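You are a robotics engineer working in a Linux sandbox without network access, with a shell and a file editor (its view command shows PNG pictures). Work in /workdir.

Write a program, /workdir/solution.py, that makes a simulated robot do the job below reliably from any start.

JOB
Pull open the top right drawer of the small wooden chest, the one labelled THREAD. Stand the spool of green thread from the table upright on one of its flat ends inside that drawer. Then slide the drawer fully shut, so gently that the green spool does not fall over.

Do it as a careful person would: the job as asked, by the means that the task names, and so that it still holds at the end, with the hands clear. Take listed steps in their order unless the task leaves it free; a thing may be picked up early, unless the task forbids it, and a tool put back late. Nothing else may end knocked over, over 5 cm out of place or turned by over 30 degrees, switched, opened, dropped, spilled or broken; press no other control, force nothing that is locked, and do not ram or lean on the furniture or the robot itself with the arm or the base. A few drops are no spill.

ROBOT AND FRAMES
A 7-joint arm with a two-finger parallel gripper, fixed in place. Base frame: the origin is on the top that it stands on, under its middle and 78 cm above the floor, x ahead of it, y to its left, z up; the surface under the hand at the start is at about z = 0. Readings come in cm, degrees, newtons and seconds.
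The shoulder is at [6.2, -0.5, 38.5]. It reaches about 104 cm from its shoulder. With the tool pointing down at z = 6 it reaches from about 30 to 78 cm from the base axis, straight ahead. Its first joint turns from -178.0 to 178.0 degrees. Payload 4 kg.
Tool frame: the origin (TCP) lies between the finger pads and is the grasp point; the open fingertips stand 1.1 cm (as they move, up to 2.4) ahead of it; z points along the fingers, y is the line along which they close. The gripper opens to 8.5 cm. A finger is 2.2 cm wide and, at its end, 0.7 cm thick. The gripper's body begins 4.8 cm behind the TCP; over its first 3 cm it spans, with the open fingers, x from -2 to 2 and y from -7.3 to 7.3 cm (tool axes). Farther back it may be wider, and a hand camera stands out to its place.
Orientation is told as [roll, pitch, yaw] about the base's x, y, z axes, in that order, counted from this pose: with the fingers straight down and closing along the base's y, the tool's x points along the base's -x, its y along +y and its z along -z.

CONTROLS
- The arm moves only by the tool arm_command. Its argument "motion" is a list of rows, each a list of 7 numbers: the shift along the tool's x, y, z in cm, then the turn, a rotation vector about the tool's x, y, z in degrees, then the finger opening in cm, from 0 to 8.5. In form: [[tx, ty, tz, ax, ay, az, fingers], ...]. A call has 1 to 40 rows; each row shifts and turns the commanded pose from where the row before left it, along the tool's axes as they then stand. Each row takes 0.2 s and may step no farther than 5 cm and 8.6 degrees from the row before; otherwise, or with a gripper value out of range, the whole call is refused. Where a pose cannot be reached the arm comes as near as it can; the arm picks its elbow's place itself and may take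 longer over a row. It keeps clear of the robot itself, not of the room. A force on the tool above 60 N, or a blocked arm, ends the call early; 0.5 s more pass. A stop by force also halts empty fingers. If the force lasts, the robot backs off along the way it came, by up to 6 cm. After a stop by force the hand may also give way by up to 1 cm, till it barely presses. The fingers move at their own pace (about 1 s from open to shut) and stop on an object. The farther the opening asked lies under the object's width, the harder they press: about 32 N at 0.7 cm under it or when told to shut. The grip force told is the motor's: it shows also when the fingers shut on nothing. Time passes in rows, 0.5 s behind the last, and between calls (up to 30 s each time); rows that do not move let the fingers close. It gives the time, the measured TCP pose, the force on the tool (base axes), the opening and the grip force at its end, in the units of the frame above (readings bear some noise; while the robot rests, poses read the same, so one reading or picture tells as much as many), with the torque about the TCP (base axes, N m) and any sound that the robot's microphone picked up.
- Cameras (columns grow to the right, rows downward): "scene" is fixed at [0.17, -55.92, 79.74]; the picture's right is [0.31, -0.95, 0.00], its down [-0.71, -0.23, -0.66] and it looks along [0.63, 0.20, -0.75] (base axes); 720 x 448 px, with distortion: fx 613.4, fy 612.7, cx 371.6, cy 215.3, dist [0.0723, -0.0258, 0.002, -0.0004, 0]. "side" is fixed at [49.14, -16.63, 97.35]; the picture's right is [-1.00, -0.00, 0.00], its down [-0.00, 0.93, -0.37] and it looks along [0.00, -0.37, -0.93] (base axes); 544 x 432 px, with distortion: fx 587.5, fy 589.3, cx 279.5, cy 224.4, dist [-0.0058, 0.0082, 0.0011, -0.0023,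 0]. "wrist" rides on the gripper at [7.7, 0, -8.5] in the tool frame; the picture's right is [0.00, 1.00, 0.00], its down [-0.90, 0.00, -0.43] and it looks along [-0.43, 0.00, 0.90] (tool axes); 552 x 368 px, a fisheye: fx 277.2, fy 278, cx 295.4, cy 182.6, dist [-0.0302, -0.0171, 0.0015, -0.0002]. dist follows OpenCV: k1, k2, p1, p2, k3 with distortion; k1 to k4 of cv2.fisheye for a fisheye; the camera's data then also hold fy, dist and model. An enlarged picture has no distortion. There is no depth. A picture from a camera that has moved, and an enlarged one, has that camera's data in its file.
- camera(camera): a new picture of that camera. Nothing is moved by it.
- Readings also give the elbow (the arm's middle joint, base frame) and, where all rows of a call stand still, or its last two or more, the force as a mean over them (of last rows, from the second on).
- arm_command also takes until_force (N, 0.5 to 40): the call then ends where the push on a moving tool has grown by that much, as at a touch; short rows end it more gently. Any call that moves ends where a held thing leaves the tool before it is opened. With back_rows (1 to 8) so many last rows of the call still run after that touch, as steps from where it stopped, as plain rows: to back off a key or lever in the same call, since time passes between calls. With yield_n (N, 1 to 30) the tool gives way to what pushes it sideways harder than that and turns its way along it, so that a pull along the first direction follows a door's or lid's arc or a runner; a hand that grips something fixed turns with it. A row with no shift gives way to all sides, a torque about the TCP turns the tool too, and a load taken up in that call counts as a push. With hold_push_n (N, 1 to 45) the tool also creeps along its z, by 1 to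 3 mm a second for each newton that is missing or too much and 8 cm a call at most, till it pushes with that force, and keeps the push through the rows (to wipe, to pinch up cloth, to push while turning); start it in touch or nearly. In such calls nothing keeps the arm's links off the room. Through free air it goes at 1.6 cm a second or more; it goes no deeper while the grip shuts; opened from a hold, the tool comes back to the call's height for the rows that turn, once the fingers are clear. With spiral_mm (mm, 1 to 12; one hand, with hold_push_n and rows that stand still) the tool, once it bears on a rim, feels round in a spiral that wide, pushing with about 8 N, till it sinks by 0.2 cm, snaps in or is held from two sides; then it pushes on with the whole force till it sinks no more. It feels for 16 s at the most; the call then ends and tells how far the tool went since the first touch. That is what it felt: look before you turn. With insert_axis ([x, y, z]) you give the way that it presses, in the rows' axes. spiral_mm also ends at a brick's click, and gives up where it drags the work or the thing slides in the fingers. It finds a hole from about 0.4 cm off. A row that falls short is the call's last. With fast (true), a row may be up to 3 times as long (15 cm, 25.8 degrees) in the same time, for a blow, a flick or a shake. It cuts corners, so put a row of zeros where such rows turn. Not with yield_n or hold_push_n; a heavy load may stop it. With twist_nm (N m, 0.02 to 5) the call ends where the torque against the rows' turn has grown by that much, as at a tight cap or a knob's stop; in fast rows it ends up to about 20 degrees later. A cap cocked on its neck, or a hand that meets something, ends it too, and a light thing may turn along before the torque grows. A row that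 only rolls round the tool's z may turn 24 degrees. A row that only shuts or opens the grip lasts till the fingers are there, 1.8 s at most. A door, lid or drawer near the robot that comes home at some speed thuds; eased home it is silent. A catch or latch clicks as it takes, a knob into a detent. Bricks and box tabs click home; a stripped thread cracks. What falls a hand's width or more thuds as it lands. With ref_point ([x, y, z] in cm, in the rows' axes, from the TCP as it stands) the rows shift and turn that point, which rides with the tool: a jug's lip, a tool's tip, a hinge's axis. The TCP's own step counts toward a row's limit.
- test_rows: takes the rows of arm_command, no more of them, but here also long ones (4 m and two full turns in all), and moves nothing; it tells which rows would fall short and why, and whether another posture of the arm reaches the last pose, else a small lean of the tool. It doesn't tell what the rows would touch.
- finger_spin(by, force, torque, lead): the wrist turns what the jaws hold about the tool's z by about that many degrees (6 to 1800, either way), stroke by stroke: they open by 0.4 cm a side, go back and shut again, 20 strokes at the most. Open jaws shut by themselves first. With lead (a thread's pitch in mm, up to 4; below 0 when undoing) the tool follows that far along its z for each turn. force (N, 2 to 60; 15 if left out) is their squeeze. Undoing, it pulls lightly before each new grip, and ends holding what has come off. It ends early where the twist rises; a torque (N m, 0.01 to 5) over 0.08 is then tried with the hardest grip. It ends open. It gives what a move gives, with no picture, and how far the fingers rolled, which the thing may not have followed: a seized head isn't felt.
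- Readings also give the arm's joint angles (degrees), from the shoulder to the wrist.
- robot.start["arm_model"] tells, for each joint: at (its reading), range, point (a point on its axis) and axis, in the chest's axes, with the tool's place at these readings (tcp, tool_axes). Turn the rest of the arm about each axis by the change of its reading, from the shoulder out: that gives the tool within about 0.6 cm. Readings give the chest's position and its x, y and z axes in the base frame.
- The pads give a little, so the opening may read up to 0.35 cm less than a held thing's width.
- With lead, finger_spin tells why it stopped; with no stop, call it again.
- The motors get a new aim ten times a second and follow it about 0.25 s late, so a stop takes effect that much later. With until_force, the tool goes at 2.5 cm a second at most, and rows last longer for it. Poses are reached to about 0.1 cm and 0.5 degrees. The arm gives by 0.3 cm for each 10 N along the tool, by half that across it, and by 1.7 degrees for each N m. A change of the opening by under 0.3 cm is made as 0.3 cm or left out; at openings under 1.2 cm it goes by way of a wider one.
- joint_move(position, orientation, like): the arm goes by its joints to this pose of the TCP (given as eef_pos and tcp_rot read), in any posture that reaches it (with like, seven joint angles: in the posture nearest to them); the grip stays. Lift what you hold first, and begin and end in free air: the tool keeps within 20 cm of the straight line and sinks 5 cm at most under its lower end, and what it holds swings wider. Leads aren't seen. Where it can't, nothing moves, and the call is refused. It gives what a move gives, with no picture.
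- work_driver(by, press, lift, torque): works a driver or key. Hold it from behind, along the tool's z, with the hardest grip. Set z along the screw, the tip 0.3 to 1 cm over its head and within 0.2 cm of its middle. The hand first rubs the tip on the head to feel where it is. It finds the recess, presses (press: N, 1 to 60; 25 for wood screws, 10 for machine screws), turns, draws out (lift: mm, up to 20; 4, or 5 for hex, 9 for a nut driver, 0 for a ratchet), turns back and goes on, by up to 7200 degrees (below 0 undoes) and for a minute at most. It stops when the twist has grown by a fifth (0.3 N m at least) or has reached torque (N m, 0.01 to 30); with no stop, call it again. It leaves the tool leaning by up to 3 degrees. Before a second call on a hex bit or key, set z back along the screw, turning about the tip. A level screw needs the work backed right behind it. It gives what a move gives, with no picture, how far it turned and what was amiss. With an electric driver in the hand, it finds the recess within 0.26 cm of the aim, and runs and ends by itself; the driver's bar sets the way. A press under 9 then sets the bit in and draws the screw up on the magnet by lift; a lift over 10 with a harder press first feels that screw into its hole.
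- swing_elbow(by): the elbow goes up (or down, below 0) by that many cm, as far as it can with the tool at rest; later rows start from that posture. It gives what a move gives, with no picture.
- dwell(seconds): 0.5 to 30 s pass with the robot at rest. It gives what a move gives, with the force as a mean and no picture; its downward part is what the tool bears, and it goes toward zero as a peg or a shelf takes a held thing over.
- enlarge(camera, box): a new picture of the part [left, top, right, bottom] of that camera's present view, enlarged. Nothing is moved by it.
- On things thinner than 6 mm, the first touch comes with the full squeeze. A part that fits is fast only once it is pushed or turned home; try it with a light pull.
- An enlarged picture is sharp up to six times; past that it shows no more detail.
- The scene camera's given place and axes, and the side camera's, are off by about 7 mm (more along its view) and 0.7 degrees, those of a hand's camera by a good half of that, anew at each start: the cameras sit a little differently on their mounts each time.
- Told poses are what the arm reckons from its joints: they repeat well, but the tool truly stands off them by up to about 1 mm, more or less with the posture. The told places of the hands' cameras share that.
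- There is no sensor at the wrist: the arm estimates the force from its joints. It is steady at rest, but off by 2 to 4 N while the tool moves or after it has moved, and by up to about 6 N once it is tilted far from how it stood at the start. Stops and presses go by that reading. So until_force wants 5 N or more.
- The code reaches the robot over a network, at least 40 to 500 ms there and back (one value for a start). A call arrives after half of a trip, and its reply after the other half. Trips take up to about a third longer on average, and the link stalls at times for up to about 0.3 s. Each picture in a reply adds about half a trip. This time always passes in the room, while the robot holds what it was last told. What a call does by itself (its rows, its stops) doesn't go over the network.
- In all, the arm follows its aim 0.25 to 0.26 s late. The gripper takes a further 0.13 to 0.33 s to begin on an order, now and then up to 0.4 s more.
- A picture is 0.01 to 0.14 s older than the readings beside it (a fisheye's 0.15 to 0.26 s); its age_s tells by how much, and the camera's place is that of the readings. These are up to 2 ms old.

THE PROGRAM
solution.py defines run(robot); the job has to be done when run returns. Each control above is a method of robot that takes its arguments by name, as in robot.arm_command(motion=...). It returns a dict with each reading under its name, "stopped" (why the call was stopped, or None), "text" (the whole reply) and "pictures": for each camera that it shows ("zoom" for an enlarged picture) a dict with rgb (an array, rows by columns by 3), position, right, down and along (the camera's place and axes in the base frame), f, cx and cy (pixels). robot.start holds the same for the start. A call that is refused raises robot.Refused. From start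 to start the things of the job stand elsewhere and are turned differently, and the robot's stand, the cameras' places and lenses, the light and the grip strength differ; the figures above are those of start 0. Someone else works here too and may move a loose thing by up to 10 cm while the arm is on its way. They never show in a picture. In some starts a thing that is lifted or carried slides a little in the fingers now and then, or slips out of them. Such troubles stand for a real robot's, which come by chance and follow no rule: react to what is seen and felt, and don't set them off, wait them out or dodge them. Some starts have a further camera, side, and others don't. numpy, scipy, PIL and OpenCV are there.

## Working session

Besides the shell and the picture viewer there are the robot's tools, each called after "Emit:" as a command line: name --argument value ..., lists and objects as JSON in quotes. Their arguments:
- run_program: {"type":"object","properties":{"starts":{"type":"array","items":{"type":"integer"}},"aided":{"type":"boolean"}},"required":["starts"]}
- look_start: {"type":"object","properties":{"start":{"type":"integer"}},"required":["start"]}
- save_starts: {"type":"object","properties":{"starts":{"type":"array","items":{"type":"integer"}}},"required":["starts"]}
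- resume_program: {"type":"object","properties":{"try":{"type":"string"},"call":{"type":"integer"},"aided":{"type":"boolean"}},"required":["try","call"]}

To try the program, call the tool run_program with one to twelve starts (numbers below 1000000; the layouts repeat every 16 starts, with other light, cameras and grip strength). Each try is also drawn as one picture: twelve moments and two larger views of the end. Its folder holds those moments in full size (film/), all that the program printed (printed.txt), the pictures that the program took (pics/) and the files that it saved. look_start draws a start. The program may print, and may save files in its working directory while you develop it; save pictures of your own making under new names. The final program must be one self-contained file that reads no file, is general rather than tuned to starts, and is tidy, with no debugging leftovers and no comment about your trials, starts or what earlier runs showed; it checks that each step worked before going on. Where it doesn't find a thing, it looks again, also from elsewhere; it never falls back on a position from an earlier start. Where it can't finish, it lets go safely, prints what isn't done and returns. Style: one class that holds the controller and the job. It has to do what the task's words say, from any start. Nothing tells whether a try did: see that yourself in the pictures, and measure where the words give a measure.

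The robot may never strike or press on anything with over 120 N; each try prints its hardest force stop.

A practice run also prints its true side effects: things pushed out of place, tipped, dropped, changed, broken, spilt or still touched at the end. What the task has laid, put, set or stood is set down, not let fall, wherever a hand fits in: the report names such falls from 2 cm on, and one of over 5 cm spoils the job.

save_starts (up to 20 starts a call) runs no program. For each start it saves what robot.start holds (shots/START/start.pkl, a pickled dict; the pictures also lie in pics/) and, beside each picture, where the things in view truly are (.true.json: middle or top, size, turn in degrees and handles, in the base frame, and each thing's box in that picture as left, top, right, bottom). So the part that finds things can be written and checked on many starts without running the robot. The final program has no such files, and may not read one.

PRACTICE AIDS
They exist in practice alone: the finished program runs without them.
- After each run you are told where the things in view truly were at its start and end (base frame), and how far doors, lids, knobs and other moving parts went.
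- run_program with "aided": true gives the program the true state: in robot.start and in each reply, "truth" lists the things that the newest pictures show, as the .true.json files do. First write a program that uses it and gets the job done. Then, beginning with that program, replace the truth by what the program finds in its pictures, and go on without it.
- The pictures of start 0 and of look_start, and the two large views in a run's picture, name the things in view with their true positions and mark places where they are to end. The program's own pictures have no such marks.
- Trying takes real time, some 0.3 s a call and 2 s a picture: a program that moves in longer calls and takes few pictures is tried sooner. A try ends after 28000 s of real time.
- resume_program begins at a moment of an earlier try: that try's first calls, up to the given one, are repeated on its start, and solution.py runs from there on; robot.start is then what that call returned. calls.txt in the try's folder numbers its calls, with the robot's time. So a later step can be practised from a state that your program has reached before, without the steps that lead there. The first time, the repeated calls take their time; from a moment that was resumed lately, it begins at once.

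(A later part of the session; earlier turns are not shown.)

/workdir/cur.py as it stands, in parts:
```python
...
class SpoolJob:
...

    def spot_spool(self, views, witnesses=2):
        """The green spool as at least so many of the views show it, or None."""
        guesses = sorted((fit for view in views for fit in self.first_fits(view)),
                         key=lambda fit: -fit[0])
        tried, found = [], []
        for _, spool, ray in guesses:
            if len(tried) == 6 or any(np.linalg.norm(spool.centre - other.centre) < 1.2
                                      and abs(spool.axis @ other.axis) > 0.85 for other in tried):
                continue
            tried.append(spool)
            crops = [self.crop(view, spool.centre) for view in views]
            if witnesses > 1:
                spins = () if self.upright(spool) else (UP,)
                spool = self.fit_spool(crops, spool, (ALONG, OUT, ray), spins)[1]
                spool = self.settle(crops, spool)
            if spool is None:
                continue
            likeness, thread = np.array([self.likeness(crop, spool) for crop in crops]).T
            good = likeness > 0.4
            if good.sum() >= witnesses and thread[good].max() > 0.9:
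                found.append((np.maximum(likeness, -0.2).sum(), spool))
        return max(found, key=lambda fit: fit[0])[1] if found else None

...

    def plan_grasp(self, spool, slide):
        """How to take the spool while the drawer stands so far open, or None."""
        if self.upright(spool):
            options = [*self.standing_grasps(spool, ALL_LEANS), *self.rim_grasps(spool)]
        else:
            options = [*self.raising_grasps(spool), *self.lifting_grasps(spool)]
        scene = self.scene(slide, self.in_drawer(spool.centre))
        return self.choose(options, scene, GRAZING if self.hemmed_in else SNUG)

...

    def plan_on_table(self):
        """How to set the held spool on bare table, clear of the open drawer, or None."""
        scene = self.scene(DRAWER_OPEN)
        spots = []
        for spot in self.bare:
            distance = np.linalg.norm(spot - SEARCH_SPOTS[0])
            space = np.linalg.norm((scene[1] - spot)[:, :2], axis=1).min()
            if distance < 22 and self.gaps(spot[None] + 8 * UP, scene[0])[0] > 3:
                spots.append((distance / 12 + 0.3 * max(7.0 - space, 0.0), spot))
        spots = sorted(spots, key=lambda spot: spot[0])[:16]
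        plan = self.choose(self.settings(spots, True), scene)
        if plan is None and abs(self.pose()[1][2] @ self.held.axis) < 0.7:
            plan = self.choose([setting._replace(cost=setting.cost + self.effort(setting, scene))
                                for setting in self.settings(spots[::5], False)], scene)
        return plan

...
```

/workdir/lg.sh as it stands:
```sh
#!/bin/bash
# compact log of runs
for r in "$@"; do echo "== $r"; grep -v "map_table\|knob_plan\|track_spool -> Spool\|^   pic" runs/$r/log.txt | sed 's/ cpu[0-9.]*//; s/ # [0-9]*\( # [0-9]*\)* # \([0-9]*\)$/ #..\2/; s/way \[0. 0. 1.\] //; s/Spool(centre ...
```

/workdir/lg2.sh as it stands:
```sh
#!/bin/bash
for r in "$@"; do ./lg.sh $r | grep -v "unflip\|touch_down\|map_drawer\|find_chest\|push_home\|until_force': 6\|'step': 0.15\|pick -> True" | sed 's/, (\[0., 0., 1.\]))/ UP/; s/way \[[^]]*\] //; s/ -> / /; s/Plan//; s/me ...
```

Emit:
run_program --starts '[33,40,46,39]'

```text
start 33: the program ran to its end; ended at 624 s after 286 calls; force stops 0; side effects: none; picture: runs/019_start33/film.png
truly, at the start (base frame, cm): thread drawer middle [52.7, -64.6, 9.1], slid to 0.0 (shut 0.0, open 10.5); thread spool middle [42.6, -43.5, 2.2], turned 124.0 degrees; love stamp middle [37.7, -26.8, 0.8], turned 180.0 degrees; thank you stamp middle [36.9, -25.0, 0.8], turned 180.0 degrees; wish stamp middle [40.1, -32.6, 0.8], turned 180.0 degrees; sage ink lid middle [48.5, -32.0, 1.3], turned -175.0 degrees; clear stamp sheet middle [36.7, -30.8, 0.6], turned -156.0 degrees; second dandelion stamp middle [33.8, -28.0, 0.8], turned 180.0 degrees; big dandelion stamp middle [31.9, -27.9, 0.8], turned 180.0 degrees; sage ink pad middle [48.5, -32.0, 0.8], turned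 -175.0 degrees; blank black card middle [48.5, -21.5, 0.0], its own corners [[52.4, -18.0, 0.0], [44.2, -18.4, 0.0], [44.6, -25.0, 0.0], [52.8, -24.6, 0.0]], 100% lying open; puffball stamp middle [33.2, -33.3, 0.8], turned 180.0 degrees; ink blending tool middle [53.0, -41.5, 3.4], turned 180.0 degrees; coral ink lid middle [60.0, -32.0, 1.3], turned 176.0 degrees; flower mug sticker middle [26.8, -39.2, 0.8], turned -180.0 degrees; coral ink pad middle [60.0, -32.0, 0.8], turned 176.0 degrees
truly, at the end (base frame, cm): thread drawer middle [52.7, -64.6, 9.1], slid to 0.0 (shut 0.0, open 10.5); thread spool middle [52.6, -63.6, 9.9], turned -44.0 degrees; glue stick middle [60.0, -42.0, 4.9], turned -180.0 degrees; ink blending tool middle [53.0, -41.5, 3.4], turned 180.0 degrees; clips drawer middle [65.5, -64.6, 9.1], slid to 0.0 (shut 0.0, open 10.5); spare drawer middle [52.7, -64.6, 2.5], slid to 0.0 (shut 0.0, open 10.5); tags drawer middle [65.5, -64.6, 2.5], slid to 0.0 (shut 0.0, open 10.5); sage ink lid middle [48.5, -32.0, 1.3], turned -175.0 degrees; coral ink lid middle [60.0, -32.0, 1.3], turned 176.0 degrees; sage ink pad middle [48.5, -32.0, 0.8], turned -175.0 degrees; coral ink pad middle [60.0, -32.0, 0.8], turned 176.0 degrees; pen pot middle [36.5, -69.5, 4.9], turned 180.0 degrees; white card layer middle [31.5, -47.8, 0.6], its own corners [[34.4, -39.5, 0.6], [24.2, -42.9, 0.6], [28.6, -56.2, 0.6], [38.9, -52.8, 0.6]], 100% lying open; wish stamp middle [40.1, -32.6, 0.8], turned 180.0 degrees; buttons drawer middle [78.3, -64.6, 9.1], slid to 0.0 (shut 0.0, open 10.5); marker pen middle [75.0, -41.6, 0.9], turned 175.0 degrees
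truly, parts that move: thread drawer slides from 0 (shut) to 105 (open) mm: 0 at the start, 0 to 96.8 on the way, 0 at the end; clips drawer slides from 0 (shut) to 105 (open) mm: 0 at the start, 0 to 0 on the way, 0 at the end; spare drawer slides from 0 (shut) to 105 (open) mm: 0 at the start, 0 to 0 on the way, 0 at the end; tags drawer slides from 0 (shut) to 105 (open) mm: 0 at the start, 0 to 0 on the way, 0 at the end; buttons drawer slides from 0 (shut) to 105 (open) mm: 0 at the start, 0 to 0 on the way, 0 at the end; left clip turns from 0 (shut) to 95 (open) degrees: 62 at the start, 62 to 62 on the way, 62 at the end; right clip turns from 0 (shut) to 95 (open) degrees: 96 at the start, 96 to 96 on the way, 96 at the end
The green spool stands in the THREAD drawer, and the drawer is shut.

start 40: the program ran to its end; ended at 1175 s after 562 calls; force stops 0; side effects: green thread tipped; picture: runs/019_start40/film.png
truly, at the start (base frame, cm): thread drawer middle [52.7, -64.6, 9.1], slid to 0.0 (shut 0.0, open 10.5); thread spool middle [43.9, -48.6, 2.2], turned -13.0 degrees; second dandelion stamp middle [33.8, -28.0, 0.8], turned 180.0 degrees; big dandelion stamp middle [31.9, -27.9, 0.8], turned 180.0 degrees; clear stamp sheet middle [36.7, -30.8, 0.6], turned -156.0 degrees; puffball stamp middle [33.2, -33.3, 0.8], turned 180.0 degrees; wish stamp middle [40.1, -32.6, 0.8], turned 180.0 degrees; sage ink lid middle [48.5, -32.0, 1.3], turned -175.0 degrees; flower mug sticker middle [26.8, -39.2, 0.8], turned 180.0 degrees; sage ink pad middle [48.5, -32.0, 0.8], turned -175.0 degrees; blank black card middle [48.5, -21.5, 0.0], its own corners [[52.4, -18.0, 0.0], [44.2, -18.4, 0.0], [44.6, -25.0, 0.0], [52.8,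 -24.6, 0.0]], 100% lying open; floral paper panel middle [28.3, -41.9, 0.7], its own corners [[32.4, -34.7, 0.6], [22.5, -35.9, 0.6], [24.1, -49.2, 0.7], [34.0, -48.0, 0.7]], 100% lying open; green dandelion panel middle [28.1, -42.1, 0.7], its own corners [[31.5, -36.1, 0.7], [23.8, -36.7, 0.7], [24.7, -48.1, 0.7], [32.4, -47.5, 0.7]], 100% lying open; left clip middle [10.3, -34.3, 4.2], turned to 62.0 degrees (shut 0.0, open 95.0); white card layer middle [31.9, -47.9, 0.6], its own corners [[35.2, -39.7, 0.7], [24.8, -42.6, 0.6], [28.5, -56.1, 0.6], [38.9, -53.2, 0.6]], 100% lying open; ink blending tool middle [53.0, -41.5, 3.4], turned 180.0 degrees
truly, at the end (base frame, cm): thread drawer middle [52.7, -64.6, 9.1], slid to 0.0 (shut 0.0, open 10.5); thread spool middle [43.8, -44.8, 1.4], turned -169.0 degrees; ink blending tool middle [53.0, -41.5, 3.4], turned 180.0 degrees; glue stick middle [60.0, -42.0, 4.9], turned 180.0 degrees; wish stamp middle [40.8, -32.8, 0.8], turned -179.0 degrees; white card layer middle [31.9, -47.9, 0.6], its own corners [[35.2, -39.7, 0.6], [24.8, -42.6, 0.6], [28.5, -56.1, 0.6], [38.9, -53.2, 0.6]], 100% lying open; sage ink lid middle [49.2, -32.0, 1.3], turned -174.0 degrees; sage ink pad middle [49.2, -32.1, 0.8], turned -174.0 degrees; puffball stamp middle [33.9, -33.6, 0.8], turned -179.0 degrees; clear stamp sheet middle [37.4, -31.1, 0.6], turned -155.0 degrees; floral paper panel middle [28.3, -41.9, 0.7], its own corners [[32.4, -34.7, 0.6], [22.5, -35.9, 0.6], [24.1, -49.2, 0.7], [34.0, -48.0, 0.7]], 100% lying open; green dandelion panel middle [28.1, -42.1, 0.7], its own corners [[31.5, -36.1, 0.7], [23.8, -36.7, 0.7], [24.7, -48.1, 0.7], [32.4, -47.5, 0.7]], 100% lying open; flower mug sticker middle [26.8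, -39.2, 0.8], turned 180.0 degrees; coral ink lid middle [60.0, -32.0, 1.3], turned 176.0 degrees; spare drawer middle [52.7, -64.6, 2.5], slid to 0.0 (shut 0.0, open 10.5); coral ink pad middle [60.0, -32.0, 0.8], turned 176.0 degrees
truly, parts that move: thread drawer slides from 0 (shut) to 105 (open) mm: 0 at the start, 0 to 0 on the way, 0 at the end; left clip turns from 0 (shut) to 95 (open) degrees: 62 at the start, 62 to 62 on the way, 62 at the end; clips drawer slides from 0 (shut) to 105 (open) mm: 0 at the start, 0 to 0 on the way, 0 at the end; spare drawer slides from 0 (shut) to 105 (open) mm: 0 at the start, 0 to 0 on the way, 0 at the end; right clip turns from 0 (shut) to 95 (open) degrees: 96 at the start, 96 to 96 on the way, 96 at the end; buttons tub left clip turns from 0 (shut) to 95 (open) degrees: -0 at the start, -0 to -0 on the way, -0 at the end; buttons drawer slides from 0 (shut) to 105 (open) mm: 0 at the start, 0 to 0 on the way, 0 at the end
Not done: opening the drawer, standing the green spool in it, shutting the drawer (the green spool could not be stood in the drawer).

start 46: the program ran to its end; ended at 694 s after 346 calls; force stops 0; side effects: green thread tipped; picture: runs/019_start46/film.png
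truly, at the start (base frame, cm): thread drawer middle [47.7, -59.6, 9.1], slid to 0.0 (shut 0.0, open 10.5); thread spool middle [44.7, -42.5, 2.2], turned 5.0 degrees; sage ink lid middle [43.5, -27.0, 1.3], turned -175.0 degrees; coral ink lid middle [55.0, -27.0, 1.3], turned 176.0 degrees; blank black card middle [43.5, -16.5, 0.0], its own corners [[47.4, -13.0, 0.0], [39.2, -13.4, 0.0], [39.6, -20.0, 0.0], [47.8, -19.6, 0.0]], 100% lying open; sage ink pad middle [43.5, -27.0, 0.8], turned -175.0 degrees; glue stick middle [55.0, -37.0, 4.9], turned 180.0 degrees; blank cream card middle [55.0, -16.5, 0.0], its own corners [[59.7, -13.5, 0.0], [50.7, -12.9, 0.0], [50.3, -19.5, 0.0], [59.3, -20.1, 0.0]], 100% lying open; coral ink pad middle [55.0, -27.0, 0.8], turned 176.0 degrees; ink blending tool middle [48.0, -36.5, 3.4], turned 180.0 degrees; hello stamp middle [34.1, -23.9, 0.8], turned 180.0 degrees; wish stamp middle [35.1, -27.6, 0.8], turned 180.0 degrees; love stamp middle [32.7, -21.8, 0.8], turned 180.0 degrees; thank you stamp middle [31.9, -20.0, 0.8], turned 180.0 degrees; thanks wood stamp middle [66.0, -25.5, 1.3], turned -174.0 degrees; clear stamp sheet middle [31.7, -25.8, 0.6], turned -156.0 degrees
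truly, at the end (base frame, cm): thread drawer middle [47.7, -49.7, 9.1], slid to 9.9 (shut 0.0, open 10.5); thread spool middle [50.8, -50.3, 9.1], turned -174.0 degrees; thread drawer top [47.7, -51.5, 7.7], turned 180.0 degrees; glue stick middle [55.0, -37.0, 4.9], turned 180.0 degrees; sage ink lid middle [43.5, -27.0, 1.3], turned -175.0 degrees; ink blending tool middle [48.0, -36.5, 3.4], turned 180.0 degrees; coral ink lid middle [55.0, -27.0, 1.3], turned 176.0 degrees; sage ink pad middle [43.5, -27.0, 0.8], turned -175.0 degrees; coral ink pad middle [55.0, -27.0, 0.8], turned 176.0 degrees; wish stamp middle [35.1, -27.6, 0.8], turned 180.0 degrees; blank black card middle [43.5, -16.5, 0.0], its own corners [[47.4, -13.0, 0.0], [39.2, -13.4, 0.0], [39.6, -20.0, 0.0], [47.8, -19.6, 0.0]], 100% lying open; blank cream card middle [55.0, -16.5, 0.0], its own corners [[59.7, -13.5, 0.0], [50.7, -12.9, 0.0], [50.3, -19.5, 0.0], [59.3, -20.1, 0.0]], 100% lying open; love stamp middle [32.7, -21.8, 0.8], turned 180.0 degrees; clear stamp sheet middle [31.7, -25.8, 0.6], turned -156.0 degrees; thanks wood stamp middle [66.0, -25.5, 1.3], turned -174.0 degrees; thank you stamp middle [31.9, -20.0, 0.8], turned 180.0 degrees
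truly, parts that move: thread drawer slides from 0 (shut) to 105 (open) mm: 0 at the start, 0 to 99 on the way, 99 at the end; clips drawer slides from 0 (shut) to 105 (open) mm: 0 at the start, 0 to 0 on the way, 0 at the end; spare drawer slides from 0 (shut) to 105 (open) mm: 0 at the start, 0 to 0 on the way, 0 at the end; tags drawer slides from 0 (shut) to 105 (open) mm: 0 at the start, 0 to 0 on the way, 0 at the end; peg jaw turns from 0 (shut) to 9 (open) degrees: -0 at the start, -0 to -0 on the way, -0 at the end; buttons drawer slides from 0 (shut) to 105 (open) mm: 0 at the start, 0 to 0 on the way, 0 at the end
Not done: standing the green spool in it, shutting the drawer (the green spool could not be stood in the drawer).

start 39: the program ran to its end; ended at 944 s after 431 calls; force stops 0; side effects: green thread tipped; picture: runs/019_start39/film.png
truly, at the start (base frame, cm): thread drawer middle [-4.9, -86.5, 9.1], slid to 0.0 (shut 0.0, open 10.5); thread spool middle [-0.4, -71.1, 2.2], turned 11.0 degrees; left clip middle [-13.4, -35.1, 4.2], turned to 62.0 degrees (shut 0.0, open 95.0); champagne powder tub middle [-18.2, -33.2, 2.7], turned 158.0 degrees; right clip middle [-23.1, -31.3, 3.6], turned to 96.0 degrees (shut 0.0, open 95.0); flower mug sticker middle [-5.2, -50.3, 0.8], turned 135.0 degrees; black birthday card middle [-21.9, -46.0, 0.6], its own corners [[-17.2, -43.8, 0.6], [-25.1, -41.9, 0.6], [-26.7, -48.3, 0.6], [-18.7, -50.2, 0.6]], 100% lying open; green dandelion panel middle [-6.3, -53.2, 0.7], its own corners [[0.3, -51.3, 0.7], [-5.5, -46.3, 0.7], [-12.9, -55.0, 0.7], [-7.1, -60.0, 0.7]], 100% lying open; floral paper panel middle [-6.1, -53.2, 0.7], its own corners [[2.0, -51.0, 0.6], [-5.9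, -44.8, 0.6], [-14.2, -55.3, 0.7], [-6.3, -61.5, 0.7]], 100% lying open; dandelion seed stamp middle [6.2, -44.2, 0.8], turned 135.0 degrees; puffball stamp middle [3.5, -50.5, 0.8], turned 135.0 degrees; big dandelion stamp middle [6.4, -45.8, 0.8], turned 135.0 degrees; second dandelion stamp middle [7.7, -47.2, 0.8], turned 135.0 degrees; white card layer middle [-7.8, -59.9, 0.6], its own corners [[0.4, -56.5, 0.7], [-9.0, -51.2, 0.6], [-15.9, -63.4, 0.6], [-6.6, -68.7, 0.6]], 100% lying open; clear stamp sheet middle [7.7, -51.3, 0.6], turned 159.0 degrees; love stamp middle [11.3, -49.2, 0.8], turned 135.0 degrees
truly, at the end (base frame, cm): thread drawer middle [-4.9, -86.5, 9.1], slid to 0.0 (shut 0.0, open 10.5); thread spool middle [4.2, -64.0, 1.4], turned -32.0 degrees; ink blending tool middle [11.7, -70.4, 3.4], turned 135.0 degrees; sage ink lid middle [15.2, -60.5, 1.3], turned 140.0 degrees; wish stamp middle [8.9, -54.9, 0.8], turned 135.0 degrees; glue stick middle [16.3, -75.7, 4.9], turned 135.0 degrees; sage ink pad middle [15.2, -60.5, 0.8], turned 140.0 degrees; white card layer middle [-7.8, -59.9, 0.6], its own corners [[0.4, -56.5, 0.7], [-9.0, -51.2, 0.6], [-15.9, -63.4, 0.6], [-6.6, -68.7, 0.6]], 100% lying open; puffball stamp middle [3.5, -50.5, 0.8], turned 135.0 degrees; clear stamp sheet middle [7.7, -51.3, 0.6], turned 159.0 degrees; hello stamp middle [10.8, -51.6, 0.8], turned 135.0 degrees; floral paper panel middle [-6.1, -53.2, 0.7], its own corners [[2.0, -51.0, 0.6], [-5.9, -44.8, 0.6], [-14.2, -55.3, 0.7], [-6.3, -61.5, 0.7]], 100% lying open; green dandelion panel middle [-6.3, -53.2, 0.7], its own corners [[0.3, -51.3, 0.7], [-5.5, -46.3, 0.7], [-12.9, -55.0, 0.7], [-7.1, -60.0, 0.7]], 100% lying open; second dandelion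 stamp middle [7.7, -47.2, 0.8], turned 135.0 degrees; flower mug sticker middle [-5.2, -50.3, 0.8], turned 135.0 degrees; love stamp middle [11.3, -49.2, 0.8], turned 135.0 degrees
truly, parts that move: thread drawer slides from 0 (shut) to 105 (open) mm: 0 at the start, 0 to 99.8 on the way, 0 at the end; left clip turns from 0 (shut) to 95 (open) degrees: 62 at the start, 62 to 62 on the way, 62 at the end; right clip turns from 0 (shut) to 95 (open) degrees: 96 at the start, 96 to 96 on the way, 96 at the end; spare drawer slides from 0 (shut) to 105 (open) mm: 0 at the start, 0 to 0 on the way, 0 at the end; clips drawer slides from 0 (shut) to 105 (open) mm: 0 at the start, 0 to 0 on the way, 0 at the end; tags drawer slides from 0 (shut) to 105 (open) mm: 0 at the start, 0 to 0 on the way, 0 at the end; buttons tub left clip turns from 0 (shut) to 95 (open) degrees: -0 at the start, -0 to -0 on the way, -0 at the end; buttons drawer slides from 0 (shut) to 105 (open) mm: 0 at the start, 0 to 0 on the way, 0 at the end
Not done: opening the drawer, standing the green spool in it, shutting the drawer (the green spool could not be stood in the drawer).
```

```bash
cd /workdir; f(){ ./lg2.sh $1 | grep -v "plan_in_drawer None" | awk '{k=$2; if(k==p && k=="spot_spool"){l=$0} else {if(l!="")print l; l=$0}; p=k} END{print l}' | sed 's/spot_spool/spot/; s/plan_grasp/grasp/; s/plan_on_table/table/; s/still_held True/held/; s/[][(),]//g; s/  */ /g'; }; declare -f f > lg3.sh; echo 'f $1' >> lg3.sh; chmod +x lg3.sh; ./lg3.sh 019_start40 | head -48; ./lg3.sh 019_start39 | head -48;  ./lg3.sh 019_start33 | head -44
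```

```text
== 019_start40
18s slide True 0.02
18s spot -8.84 10.2 2.15 UP 
SCENARIO 'table' 40 9
18s grasp -8.87 10.39 4.42 head 99 lean 20 op 5.0 room 2.00 # 6
DROP at -8.96 10.46 13.42 None
60s still_held False None
60s pick False #..13
144s spot -6.94 22.12 1.4 0.34 0.94 0. 
144s grasp -6.71 22.73 2.98 head -110 lean -26 op 5.0 room 1.73 # 37
161s track_spool None 
161s pick False #..42
251s spot -6.96 22.1 1.4 0.29 0.96 0. 
251s grasp -6.84 22.49 2.95 head 73 lean 16 op 5.0 room 1.39 # 66
280s held 0.15 -0. 1.75 -0.96 0. -0.28
280s table -8.91 15.87 3.03 head 178 lean 16 op 4.1 room 2.00 # 70
290s held 0.22 -0. 1.83 -0.96 0. -0.28
309s release -8.21 15.82 1.44 #..75
334s spot -8.82 16.81 1.4 1. 0. 0. 
334s grasp -8.61 16.81 2.89 head -0 lean 8 op 5.0 room 2.00 # 77
370s pick False #..84
395s spot -8.84 16.71 1.4 1. -0. 0. 
395s grasp -9.05 16.71 2.89 head 180 lean 8 op 5.0 room 2.00 # 86
427s pick False #..93
452s spot -8.8 16.97 1.4 1. 0.02 0. 
452s grasp -9.21 16.97 2.95 head 1 lean -16 op 5.0 room 2.00 # 95
489s pick False #..102
514s spot -8.82 17.04 1.4 1. 0.04 0. 
514s grasp -9.61 17.01 2.96 head -178 lean 32 op 5.0 room 2.00 # 104
542s pick False #..111
568s spot -8.89 17.06 1.4 1. 0.05 -0. 
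568s grasp -8.86 16.46 2.98 head -87 lean 24 op 6.3 room 2.00 # 113
598s held -0.07 0. 1.73 0. 1. -0.
598s table 13.18 20.36 3.01 head 87 lean 24 op 5.7 room 1.14 # 117
611s held -0.15 -0. 1.67 0. 1. 0.
630s release 13.28 19.81 1.46 #..122
676s spot 13.4 19.66 1.4 -1. 0.05 -0. 
676s grasp None #..133
761s spot 13.39 19.64 1.4 -1. 0.07 -0. 
761s grasp 13.22 20.18 3.37 head 176 lean 8 op 3.9 room 0.96 # 144
808s pick False #..151
874s spot 13.46 19.62 1.4 -1. 0.1 -0. 
874s grasp 13.5 20.03 2.95 head 84 lean 16 op 5.4 room 0.20 # 162
918s held 0.05 -0. 1.79 -0. 1. 0.
918s table -7.51 15.12 3.11 head 72 lean 16 op 5.7 room 0.63 # 166
936s held 0.09 -0. 1.82 -0. 1. -0.
956s release -7.66 14.63 1.34 #..171
978s spot -7.65 14.46 1.4 -0.96 0.27 0. 
== 019_start39
30s slide True 0.00
30s spot -7.7 8.16 2.15 UP 
SCENARIO 'pick2' 30 0
30s grasp -7.82 8.31 4.42 head 130 lean 20 op 5.0 room 2.00 # 6
61s held -0.65 0. 2.12 0.34 0. -0.94
61s table -8.76 16.91 4.37 head 165 lean 20 op 4.2 room 2.00 # 10
64s held -0.67 0. 2.17 0.34 0. -0.94
83s release -8.63 16.84 2.17 #..15
100s spot -8.65 16.99 2.15 UP 
100s grasp -8.7 17.17 4.42 head 105 lean 20 op 5.0 room 2.00 
124s slide True 9.91 # 17
144s track_spool None 
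149s pick False #..26
169s spot -9.24 10.73 2.15 UP 
169s grasp -9.57 10.84 4.32 head 161 lean 40 op 5.0 room 2.00 
169s grasp -9.32 10.89 4.42 head 116 lean 20 op 5.0 room 2.00 # 27
DROP at -9.61 10.85 19.45 None
206s still_held False None
206s pick False #..35
233s spot 0.84 9.98 1.4 0.91 0.42 -0. 
233s grasp None 
233s grasp 0.05 10.22 3.47 head 25 lean -23 op 3.9 room 1.68 
269s slide True 0.00 #..42
293s spot 0.87 9.96 1.4 0.91 0.41 -0. 
293s grasp 0.08 10.21 3.47 head -156 lean 23 op 3.9 room 1.77 # 44
325s pick False #..51
351s spot 0.89 10.03 1.4 0.91 0.41 -0. 
351s grasp 0.11 10.29 3.47 head 24 lean -23 op 3.9 room 1.67 # 53
386s pick False #..60
410s spot 0.87 10.11 1.4 0.92 0.4 -0. 
410s grasp 0.79 10.3 2.89 head 113 lean 8 op 6.3 room 1.33 # 62
442s held -0.03 -0. 1.57 0. -1. 0.
442s table -9.34 16.21 2.96 head -166 lean 8 op 5.7 room 1.23 # 66
452s held 0.08 0. 1.67 0. -1. -0.
472s release -9.02 16.25 1.34 #..71
494s spot -9.14 16.23 1.4 -0.24 0.97 0. 
494s grasp -9.34 17.02 2.95 head -76 lean -33 op 5.0 room 1.62 # 73
531s pick False #..79
561s spot -8.99 16.25 1.4 -0.23 0.97 -0. 
561s grasp -9.17 17.05 2.95 head -77 lean -33 op 5.0 room 1.88 # 82
598s pick False #..88
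630s spot -9.37 16.36 1.4 -0.21 0.98 -0. 
630s grasp -9.41 16.56 2.89 head 102 lean 8 op 5.0 room 2.00 # 91
660s pick False #..98
678s spot -9.42 16.39 1.4 -0.2 0.98 0. 
678s grasp -9.38 16.19 2.89 head -79 lean 8 op 5.0 room 2.00 # 100
715s pick False #..106
== 019_start33
20s slide True 0.00
20s spot -10.17 15.45 2.15 UP 
SCENARIO 'table' 35 4
20s grasp -10.16 15.64 4.42 head 86 lean 20 op 5.0 room 2.00 
46s slide True 9.73 # 7
DROP at -10.09 15.75 8.41 None
87s still_held False None
87s pick False #..16
110s spot -10.54 12.33 1.4 -0.08 -1. 0. 
110s grasp -10.49 12.94 2.98 head 85 lean 24 op 5.0 room 2.00 
110s grasp -10.55 12.13 2.89 head -95 lean 8 op 5.0 room 2.00 # 18
143s pick False #..26
167s spot -10.58 12.42 1.4 -0.12 -0.99 0. 
167s grasp -10.99 12.47 2.95 head -7 lean -16 op 6.3 room 1.99 
167s grasp -10.66 11.77 2.98 head 83 lean -26 op 5.0 room 0.74 # 28
201s held -0.15 0. 1.52 -0. -1. 0.
201s table -5.83 18.85 2.82 head 17 lean -16 op 5.7 room 1.02 # 32
210s held -0.11 -0. 1.55 0. -1. 0.
230s release -5.24 18.96 1.4 #..38
256s spot -5.36 18.96 1.4 0.29 -0.96 0. 
256s grasp -5.75 18.84 2.95 head -163 lean 16 op 5.4 room 1.21 
256s grasp -5.75 18.84 2.95 head -163 lean 16 op 5.4 room 1.21 # 40
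292s held -0.1 -0. 1.53 0. 1. 0.
292s table -9.05 14.6 2.9 head 86 lean 16 op 5.7 room 1.59 # 44
302s held -0.14 -0. 1.5 -0. 1. -0.
322s release -9.07 14.2 1.47 #..50
347s spot -9.11 14.18 1.4 -1. 0.03 0. 
347s grasp -9.92 14.2 2.95 head -2 lean -33 op 5.0 room 2.00 
347s grasp -9.92 14.2 2.95 head -2 lean -33 op 5.0 room 2.00 # 52
383s pick False #..60
413s spot -9.33 14.2 1.4 -1. 0.02 0. 
413s grasp -10.45 14.22 2.75 head 179 lean 48 op 5.0 room 2.00 
413s grasp -10.45 14.22 2.75 head 179 lean 48 op 5.0 room 2.00 # 62
441s held -0.4 0. 2.07 -0.54 -0. -0.84
441s table -9.27 17.94 3.68 head 14 lean -33 op 4.0 room 2.00 # 66
453s held -0.61 -0. 1.73 -0.54 -0. -0.84
471s release None #..72
515s spot -25.07 18.35 3.14 UP 
515s grasp -24.65 18.22 6.67 head -17 lean 16 op 3.9 room 2.00 
515s grasp -24.65 18.22 6.67 head -17 lean 16 op 3.9 room 2.00 # 78
556s held -0.67 -0. 3.6 0.27 0. -0.96
556s plan_in_drawer 0.02 5.27 13.49 head 86 lean 16 op 4.2 room 1.98 # 82
562s held -0.68 -0. 3.65 0.27 0. -0.96
```

```bash
cd /workdir && ls && wc -l src/*.py && cat build.sh && cat src/a_head.py src/b_motion.py
```

```text
ba.py
ba2.py
build.sh
cur.py
dev1.py
dev2.py
dev3.py
dev4.py
dev5.py
dev6.py
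devhead.py
dv.py
dv2.py
empty.py
geo.py
lg.sh
lg2.sh
lg3.sh
mont.py
pics
runs
shots
solution.py
src
src_v1
src_v2
start0
summ.py
t28.py
t3.py
t4.py
t5.py
t6.py
t7.py
t8.py
t9.py
t_cl.py
t_coarse.py
t_feas.py
t_feas2.py
t_ly.py
t_map.py
t_plan.py
t_sp.py
t_steep.py
view
  107 src/a_head.py
  154 src/b_motion.py
  105 src/c_cam.py
  166 src/d_chest.py
  187 src/e_room.py
  259 src/f_spool.py
  164 src/g_plan.py
  220 src/h_steps.py
    3 src/z_run.py
 1365 total
#!/bin/bash
# usage: build.sh tailfile
cd /workdir; cat src/[a-y]_*.py ${1:-src/z_run.py} > ${2:-solution.py}
"""Open the THREAD drawer, stand the green spool in it and ease the drawer shut.

Lengths are in cm and angles in degrees. Once the chest is found, all work is
done in the chest's frame: the origin lies on the table under the middle of
the THREAD label, x runs along the front towards the other drawers, y points
out of the front and z is up.
"""
from collections import namedtuple
from itertools import combinations, product
from types import SimpleNamespace

import cv2
import numpy as np
from scipy.optimize import least_squares
from scipy.spatial.transform import Rotation

UP = np.array([0.0, 0.0, 1.0])
ALONG = np.array([1.0, 0.0, 0.0])
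OUT = np.array([0.0, 1.0, 0.0])
FINGERS_DOWN = np.diag([-1.0, 1.0, -1.0])
HAND_CAMERA = np.array([7.7, 0.0, -8.5])

# Shape of the chest, with its drawers shut.
CHEST_LOW = np.array([-6.6, -15.3, 0.0])
CHEST_HIGH = np.array([32.2, -0.4, 13.8])
BEHIND_CHEST = np.array([[-200.0, -200.0, 0.0], [200.0, CHEST_LOW[1], 200.0]])
LABEL_HEIGHT = 12.07
LABELS = np.array([[12.8 * column, 0.0, LABEL_HEIGHT - 6.56 * row]
                   for column in range(3) for row in range(2)])
LABEL_SIZE = (5.0, 1.2)
LABEL_TINT = np.array([0.04, 0.0, -0.05])
KNOB = np.array([0.0, 1.75, 9.7])
KNOB_WIDTH = 1.8
DRAWER_FLOOR = 7.7
DRAWER_INNER = 5.2
DRAWER_OPEN = 10.0

# Shape of a spool. Its axis points to the end that has the hole.
SPOOL_RADIUS = 1.4
SPOOL_HALF = 2.15
THREAD_RADIUS = 1.25
THREAD_HALF = 1.85
HOLE_RADIUS = 0.33
LEAST_GRIP = 1.9

# Where to look for the spool: in front of the drawer first, then around it.
SEARCH_SPOTS = np.array([[0.0, 8.0, 3.0], [-18.0, 10.0, 3.0], [17.0, 12.0, 3.0],
                         [0.0, 27.0, 3.0], [-22.0, 26.0, 3.0], [20.0, 32.0, 3.0]])

# Where to take pictures of a place from: heading, elevation, distance and rolls of the hand.
STATIONS = ((92, 50, 38, (0, -35, 15)), (120, 58, 33, (0,)), (75, 66, 32, (0,)))
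STEEP_STATIONS = ((100, 90, 32, (0,)), (165, 72, 32, (0,)),
                  (60, 78, 32, (0,)), (110, 65, 32, (0,)))

# Gaps between the hand and other things, from a last resort to all that is of use.
GRAZING, SNUG, FAIR, AMPLE = 0.1, 0.3, 1.2, 2.0

# Leans of the hand on a standing spool: those that fit into the drawer, and all.
DRAWER_LEANS = (20, 12, 26)
ALL_LEANS = DRAWER_LEANS + (0, -15, -30, 40, 55)

# Holds on a lying spool from which it can be stood up: cost, turn from its axis and lean.
RAISING_HOLDS = ((0.0, 180, -33), (0.0, 0, 55), (0.1, 180, -41), (0.1, 0, 48), (0.2, 180, -26))

TRAVEL_HEIGHT = 19.5
UNSEEN = -50.0
CROP_SCALE = 12
CROP_HALF = 56
CIRCLE = np.array([[np.cos(a), np.sin(a)] for a in np.radians(np.arange(0, 360, 15))])

Spool = namedtuple("Spool", "centre axis")
Option = namedtuple("Option", "cost place axes opening")
Plan = namedtuple("Plan", "route axes opening room")


class Failure(Exception):
    """A step that the job needs could not be done."""


class SpoolJob:
    """The arm's controller, the picture work and the steps of the job."""

    def __init__(self, robot):
        self.robot = robot
        self.state = robot.start
        self.opening = 8.5
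        self.origin = np.zeros(3)
        self.axes = np.eye(3)
        self.mount = np.zeros(6)
        self.cast = None
        self.slide = 0.0
        self.clutter = np.zeros((0, 3))
        self.contents = np.zeros((0, 3))
        self.bare = np.zeros((0, 3))
        self.held = None
        self.taken = None
        self.missed = []
        self.hole_up = True
        self.hemmed_in = False
        model = robot.start["arm_model"]
        joints = np.array(model["point"])
        chest_axes = np.array(robot.start["chest axes"])
        self.shoulder = robot.start["chest position"] + joints[1] @ chest_axes
        self.upper_arm = np.linalg.norm(joints[3] - joints[1])
        self.forearm = np.linalg.norm(joints[5] - joints[3])
        self.hand_length = np.linalg.norm(model["tcp"] - joints[5])

    # ------------------------------------------------------------ the arm

    def pose(self, state=None):
        """The tool's measured place and axes."""
        state = state or self.state
        turn = Rotation.from_euler("xyz", state["tcp_rot"], degrees=True)
        return ((state["eef_pos"] - self.origin) @ self.axes,
                self.axes.T @ turn.as_matrix() @ FINGERS_DOWN)

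    @staticmethod
    def attitude(heading, lean, tip=0.0):
        """Tool axes with the wrist leaning towards a heading, camera opposite; tip is sideways."""
        turn = Rotation.from_euler("ZXY", [heading, tip, lean], degrees=True)
        return turn.as_matrix() @ FINGERS_DOWN

    @staticmethod
    def heading(axes):
        return np.degrees(np.arctan2(-axes[0, 1], axes[1, 1]))

    @staticmethod
    def wrap(angle):
        return (angle + 180.0) % 360.0 - 180.0

    def to_shoulder(self, point):
        return (self.shoulder - self.origin) @ self.axes - point

    def bearing(self, point):
        """The heading from a point to the robot."""
        way = self.to_shoulder(point)
        return np.degrees(np.arctan2(way[1], way[0]))

    def posture(self, place, axes):
        """The arm's stretch (1 when straight) and its three wrist angles, elbow up."""
        way = -self.to_shoulder(place - self.hand_length * axes[:, 2])
        span = np.linalg.norm(way)
        side = self.unit(np.cross(UP, way))
        cosine = (self.forearm ** 2 + span ** 2 - self.upper_arm ** 2) / (2 * self.forearm * span)
        forearm = Rotation.from_rotvec(side * np.arccos(np.clip(cosine, -1, 1))).apply(way / span)
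        hinge = np.cross(forearm, axes[:, 2])
        sines = [hinge @ np.cross(side, forearm), np.linalg.norm(hinge), hinge @ axes[:, 0]]
        angles = np.arctan2(sines, [hinge @ side, forearm @ axes[:, 2], -hinge @ axes[:, 1]])
        return span / (self.upper_arm + self.forearm), *np.degrees(angles)

    def strain(self, place, axes):
        """0 for an easy pose, 1 near the arm's limits or with a straight wrist, else infinite."""
        if (place - self.hand_length * axes[:, 2])[1] < CHEST_LOW[1] + 7:
            return np.inf
        stretch, roll, bend, twist = self.posture(place, axes)
        if 0.40 < stretch < 0.955 and abs(roll) < 125 and 19 < bend < 105 and abs(twist) < 155:
            return 0.0
        if abs(roll) > 125:
            twist = self.wrap(twist + 180)
        return 1.0 if 0.40 < stretch < 0.985 and bend < 112 and abs(twist) < 165 else np.inf

    def reachable(self, place, axes):
        return self.strain(place, axes) == 0

    def path(self, start, goal, step, twist=0.0):
        """Poses from start to goal that turn the way the last joint can."""
        (p0, r0), (p1, r1) = start, goal
        b0 = self.bearing(p0)
        b1 = b0 + self.wrap(self.bearing(p1) - b0)
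        h0 = b0 + twist + self.wrap(self.heading(r0) - b0 - twist)
        h1 = b1 + self.wrap(self.heading(r1) - b1)
        q0, q1 = (Rotation.from_euler("z", -h, degrees=True) * Rotation.from_matrix(r)
                  for h, r in ((h0, r0), (h1, r1)))
        rest = (q0.inv() * q1).as_rotvec()
        angle = abs(h1 - h0) + np.degrees(np.linalg.norm(rest))
        count = int(np.ceil(max(1, np.linalg.norm(p1 - p0) / step,
                                angle / min(7.5, 4.0 * step + 1.0))))
        return [(p0 + t * (p1 - p0),
                 (Rotation.from_euler("z", h0 + t * (h1 - h0), degrees=True)
                  * q0 * Rotation.from_rotvec(t * rest)).as_matrix())
                for t in np.arange(1, count + 1) / count]

    def move(self, place, axes=None, step=3.0, **options):
        """Go straight to a pose, by step cm a row; tells whether it got there."""
        here, turn = self.pose()
        place = np.asarray(place, float)
        goal = (place, turn if axes is None else axes)
        rows = []
        for p, r in self.path((here, turn), goal, step, self.state["joint angles"][6]):
            spin = Rotation.from_matrix(turn.T @ r).as_rotvec(degrees=True)
            rows.append([*((p - here) @ turn).tolist(), *spin.tolist(), self.opening])
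            here, turn = p, r
        rows += [[0.0] * 6 + [self.opening]] * 2
        for first in range(0, len(rows), 40):
            self.state = self.robot.arm_command(motion=rows[first:first + 40], **options)
            if self.state["stopped"]:
                return False
        return np.linalg.norm(self.pose()[0] - place) < 0.6

    def grip(self, opening, **options):
        """Set the fingers and return the width that they reach."""
        self.opening = float(opening)
        rows = [[0.0] * 6 + [self.opening]] * 3
        self.state = self.robot.arm_command(motion=rows, **options)
        return self.state["gripper_width"]

    def detour(self, goal):
        """A more upright pose to pass through, if the wrist would flip on the direct way."""
        def smooth(poses):
            postures = np.array([self.posture(*pose) for pose in poses])
            return ((postures[:, 0] < 0.98) & (np.abs(postures[:, 1]) < 150)
                    & (postures[:, 2] > 13)).all()

        start, twist = self.pose(), self.state["joint angles"][6]
        direct = self.path(start, goal, 3.0, twist)
        if smooth(direct):
            return None
        for lean, share in product((15, 0, -15), (0.5, 0.75, 0.25, 1.0, 0.0)):
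            place, axes = direct[round(share * (len(direct) - 1))]
            via = (place, self.attitude(self.heading(axes), lean))
            if smooth(self.path(start, via, 3.0, twist) + self.path(via, goal, 3.0)):
                return via
        return None

    def open_air(self, bearing):
        """A place well above the table, at half the arm's reach from the shoulder."""
        pivot = self.to_shoulder(np.zeros(3)) * [1, 1, 0]
        return pivot + 52.0 * self.attitude(bearing, 90)[:, 2] + 36.0 * UP

    def unflip(self):
        """Bring a flipped wrist back to its usual posture, in the open air."""
        bearing = self.bearing(np.zeros(3))
        self.move(self.open_air(bearing), self.attitude(bearing, 30))
        x, y, _ = self.state["eef_pos"]
        like = [float(np.degrees(np.arctan2(y, x))), 25.0, 0.0, 100.0, 0.0, 25.0, 0.0]
        try:
            self.state = self.robot.joint_move(position=list(self.state["eef_pos"]), like=like,
                                               orientation=list(self.state["tcp_rot"]))
        except self.robot.Refused:
            print("The wrist stays in its other posture.")

    def travel(self, place, axes):
        """Go to a pose by way of the free air above the things; tells whether it got there."""
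        here = self.pose()[0]
        level = max(TRAVEL_HEIGHT, min(here[2], place[2]))
        if here[2] < level - 0.5:
            self.move([here[0], here[1], level], step=1.5)
        if self.state["joint angles"][5] < -10 and not self.held:
            self.unflip()
        above = np.array([place[0], place[1], max(level, place[2])])
        bearing = self.bearing(self.pose()[0])
        swing = self.wrap(self.bearing(above) - bearing)
        if abs(swing) > 50:
            self.move(self.open_air(bearing + swing / 2), self.attitude(bearing + swing / 2, 10))
        if via := self.detour((above, axes)):
            self.move(*via)
        arrived = self.move(above, axes)
        if arrived and above[2] > place[2]:
            arrived = self.move(place, axes, step=1.5)
        return arrived
```

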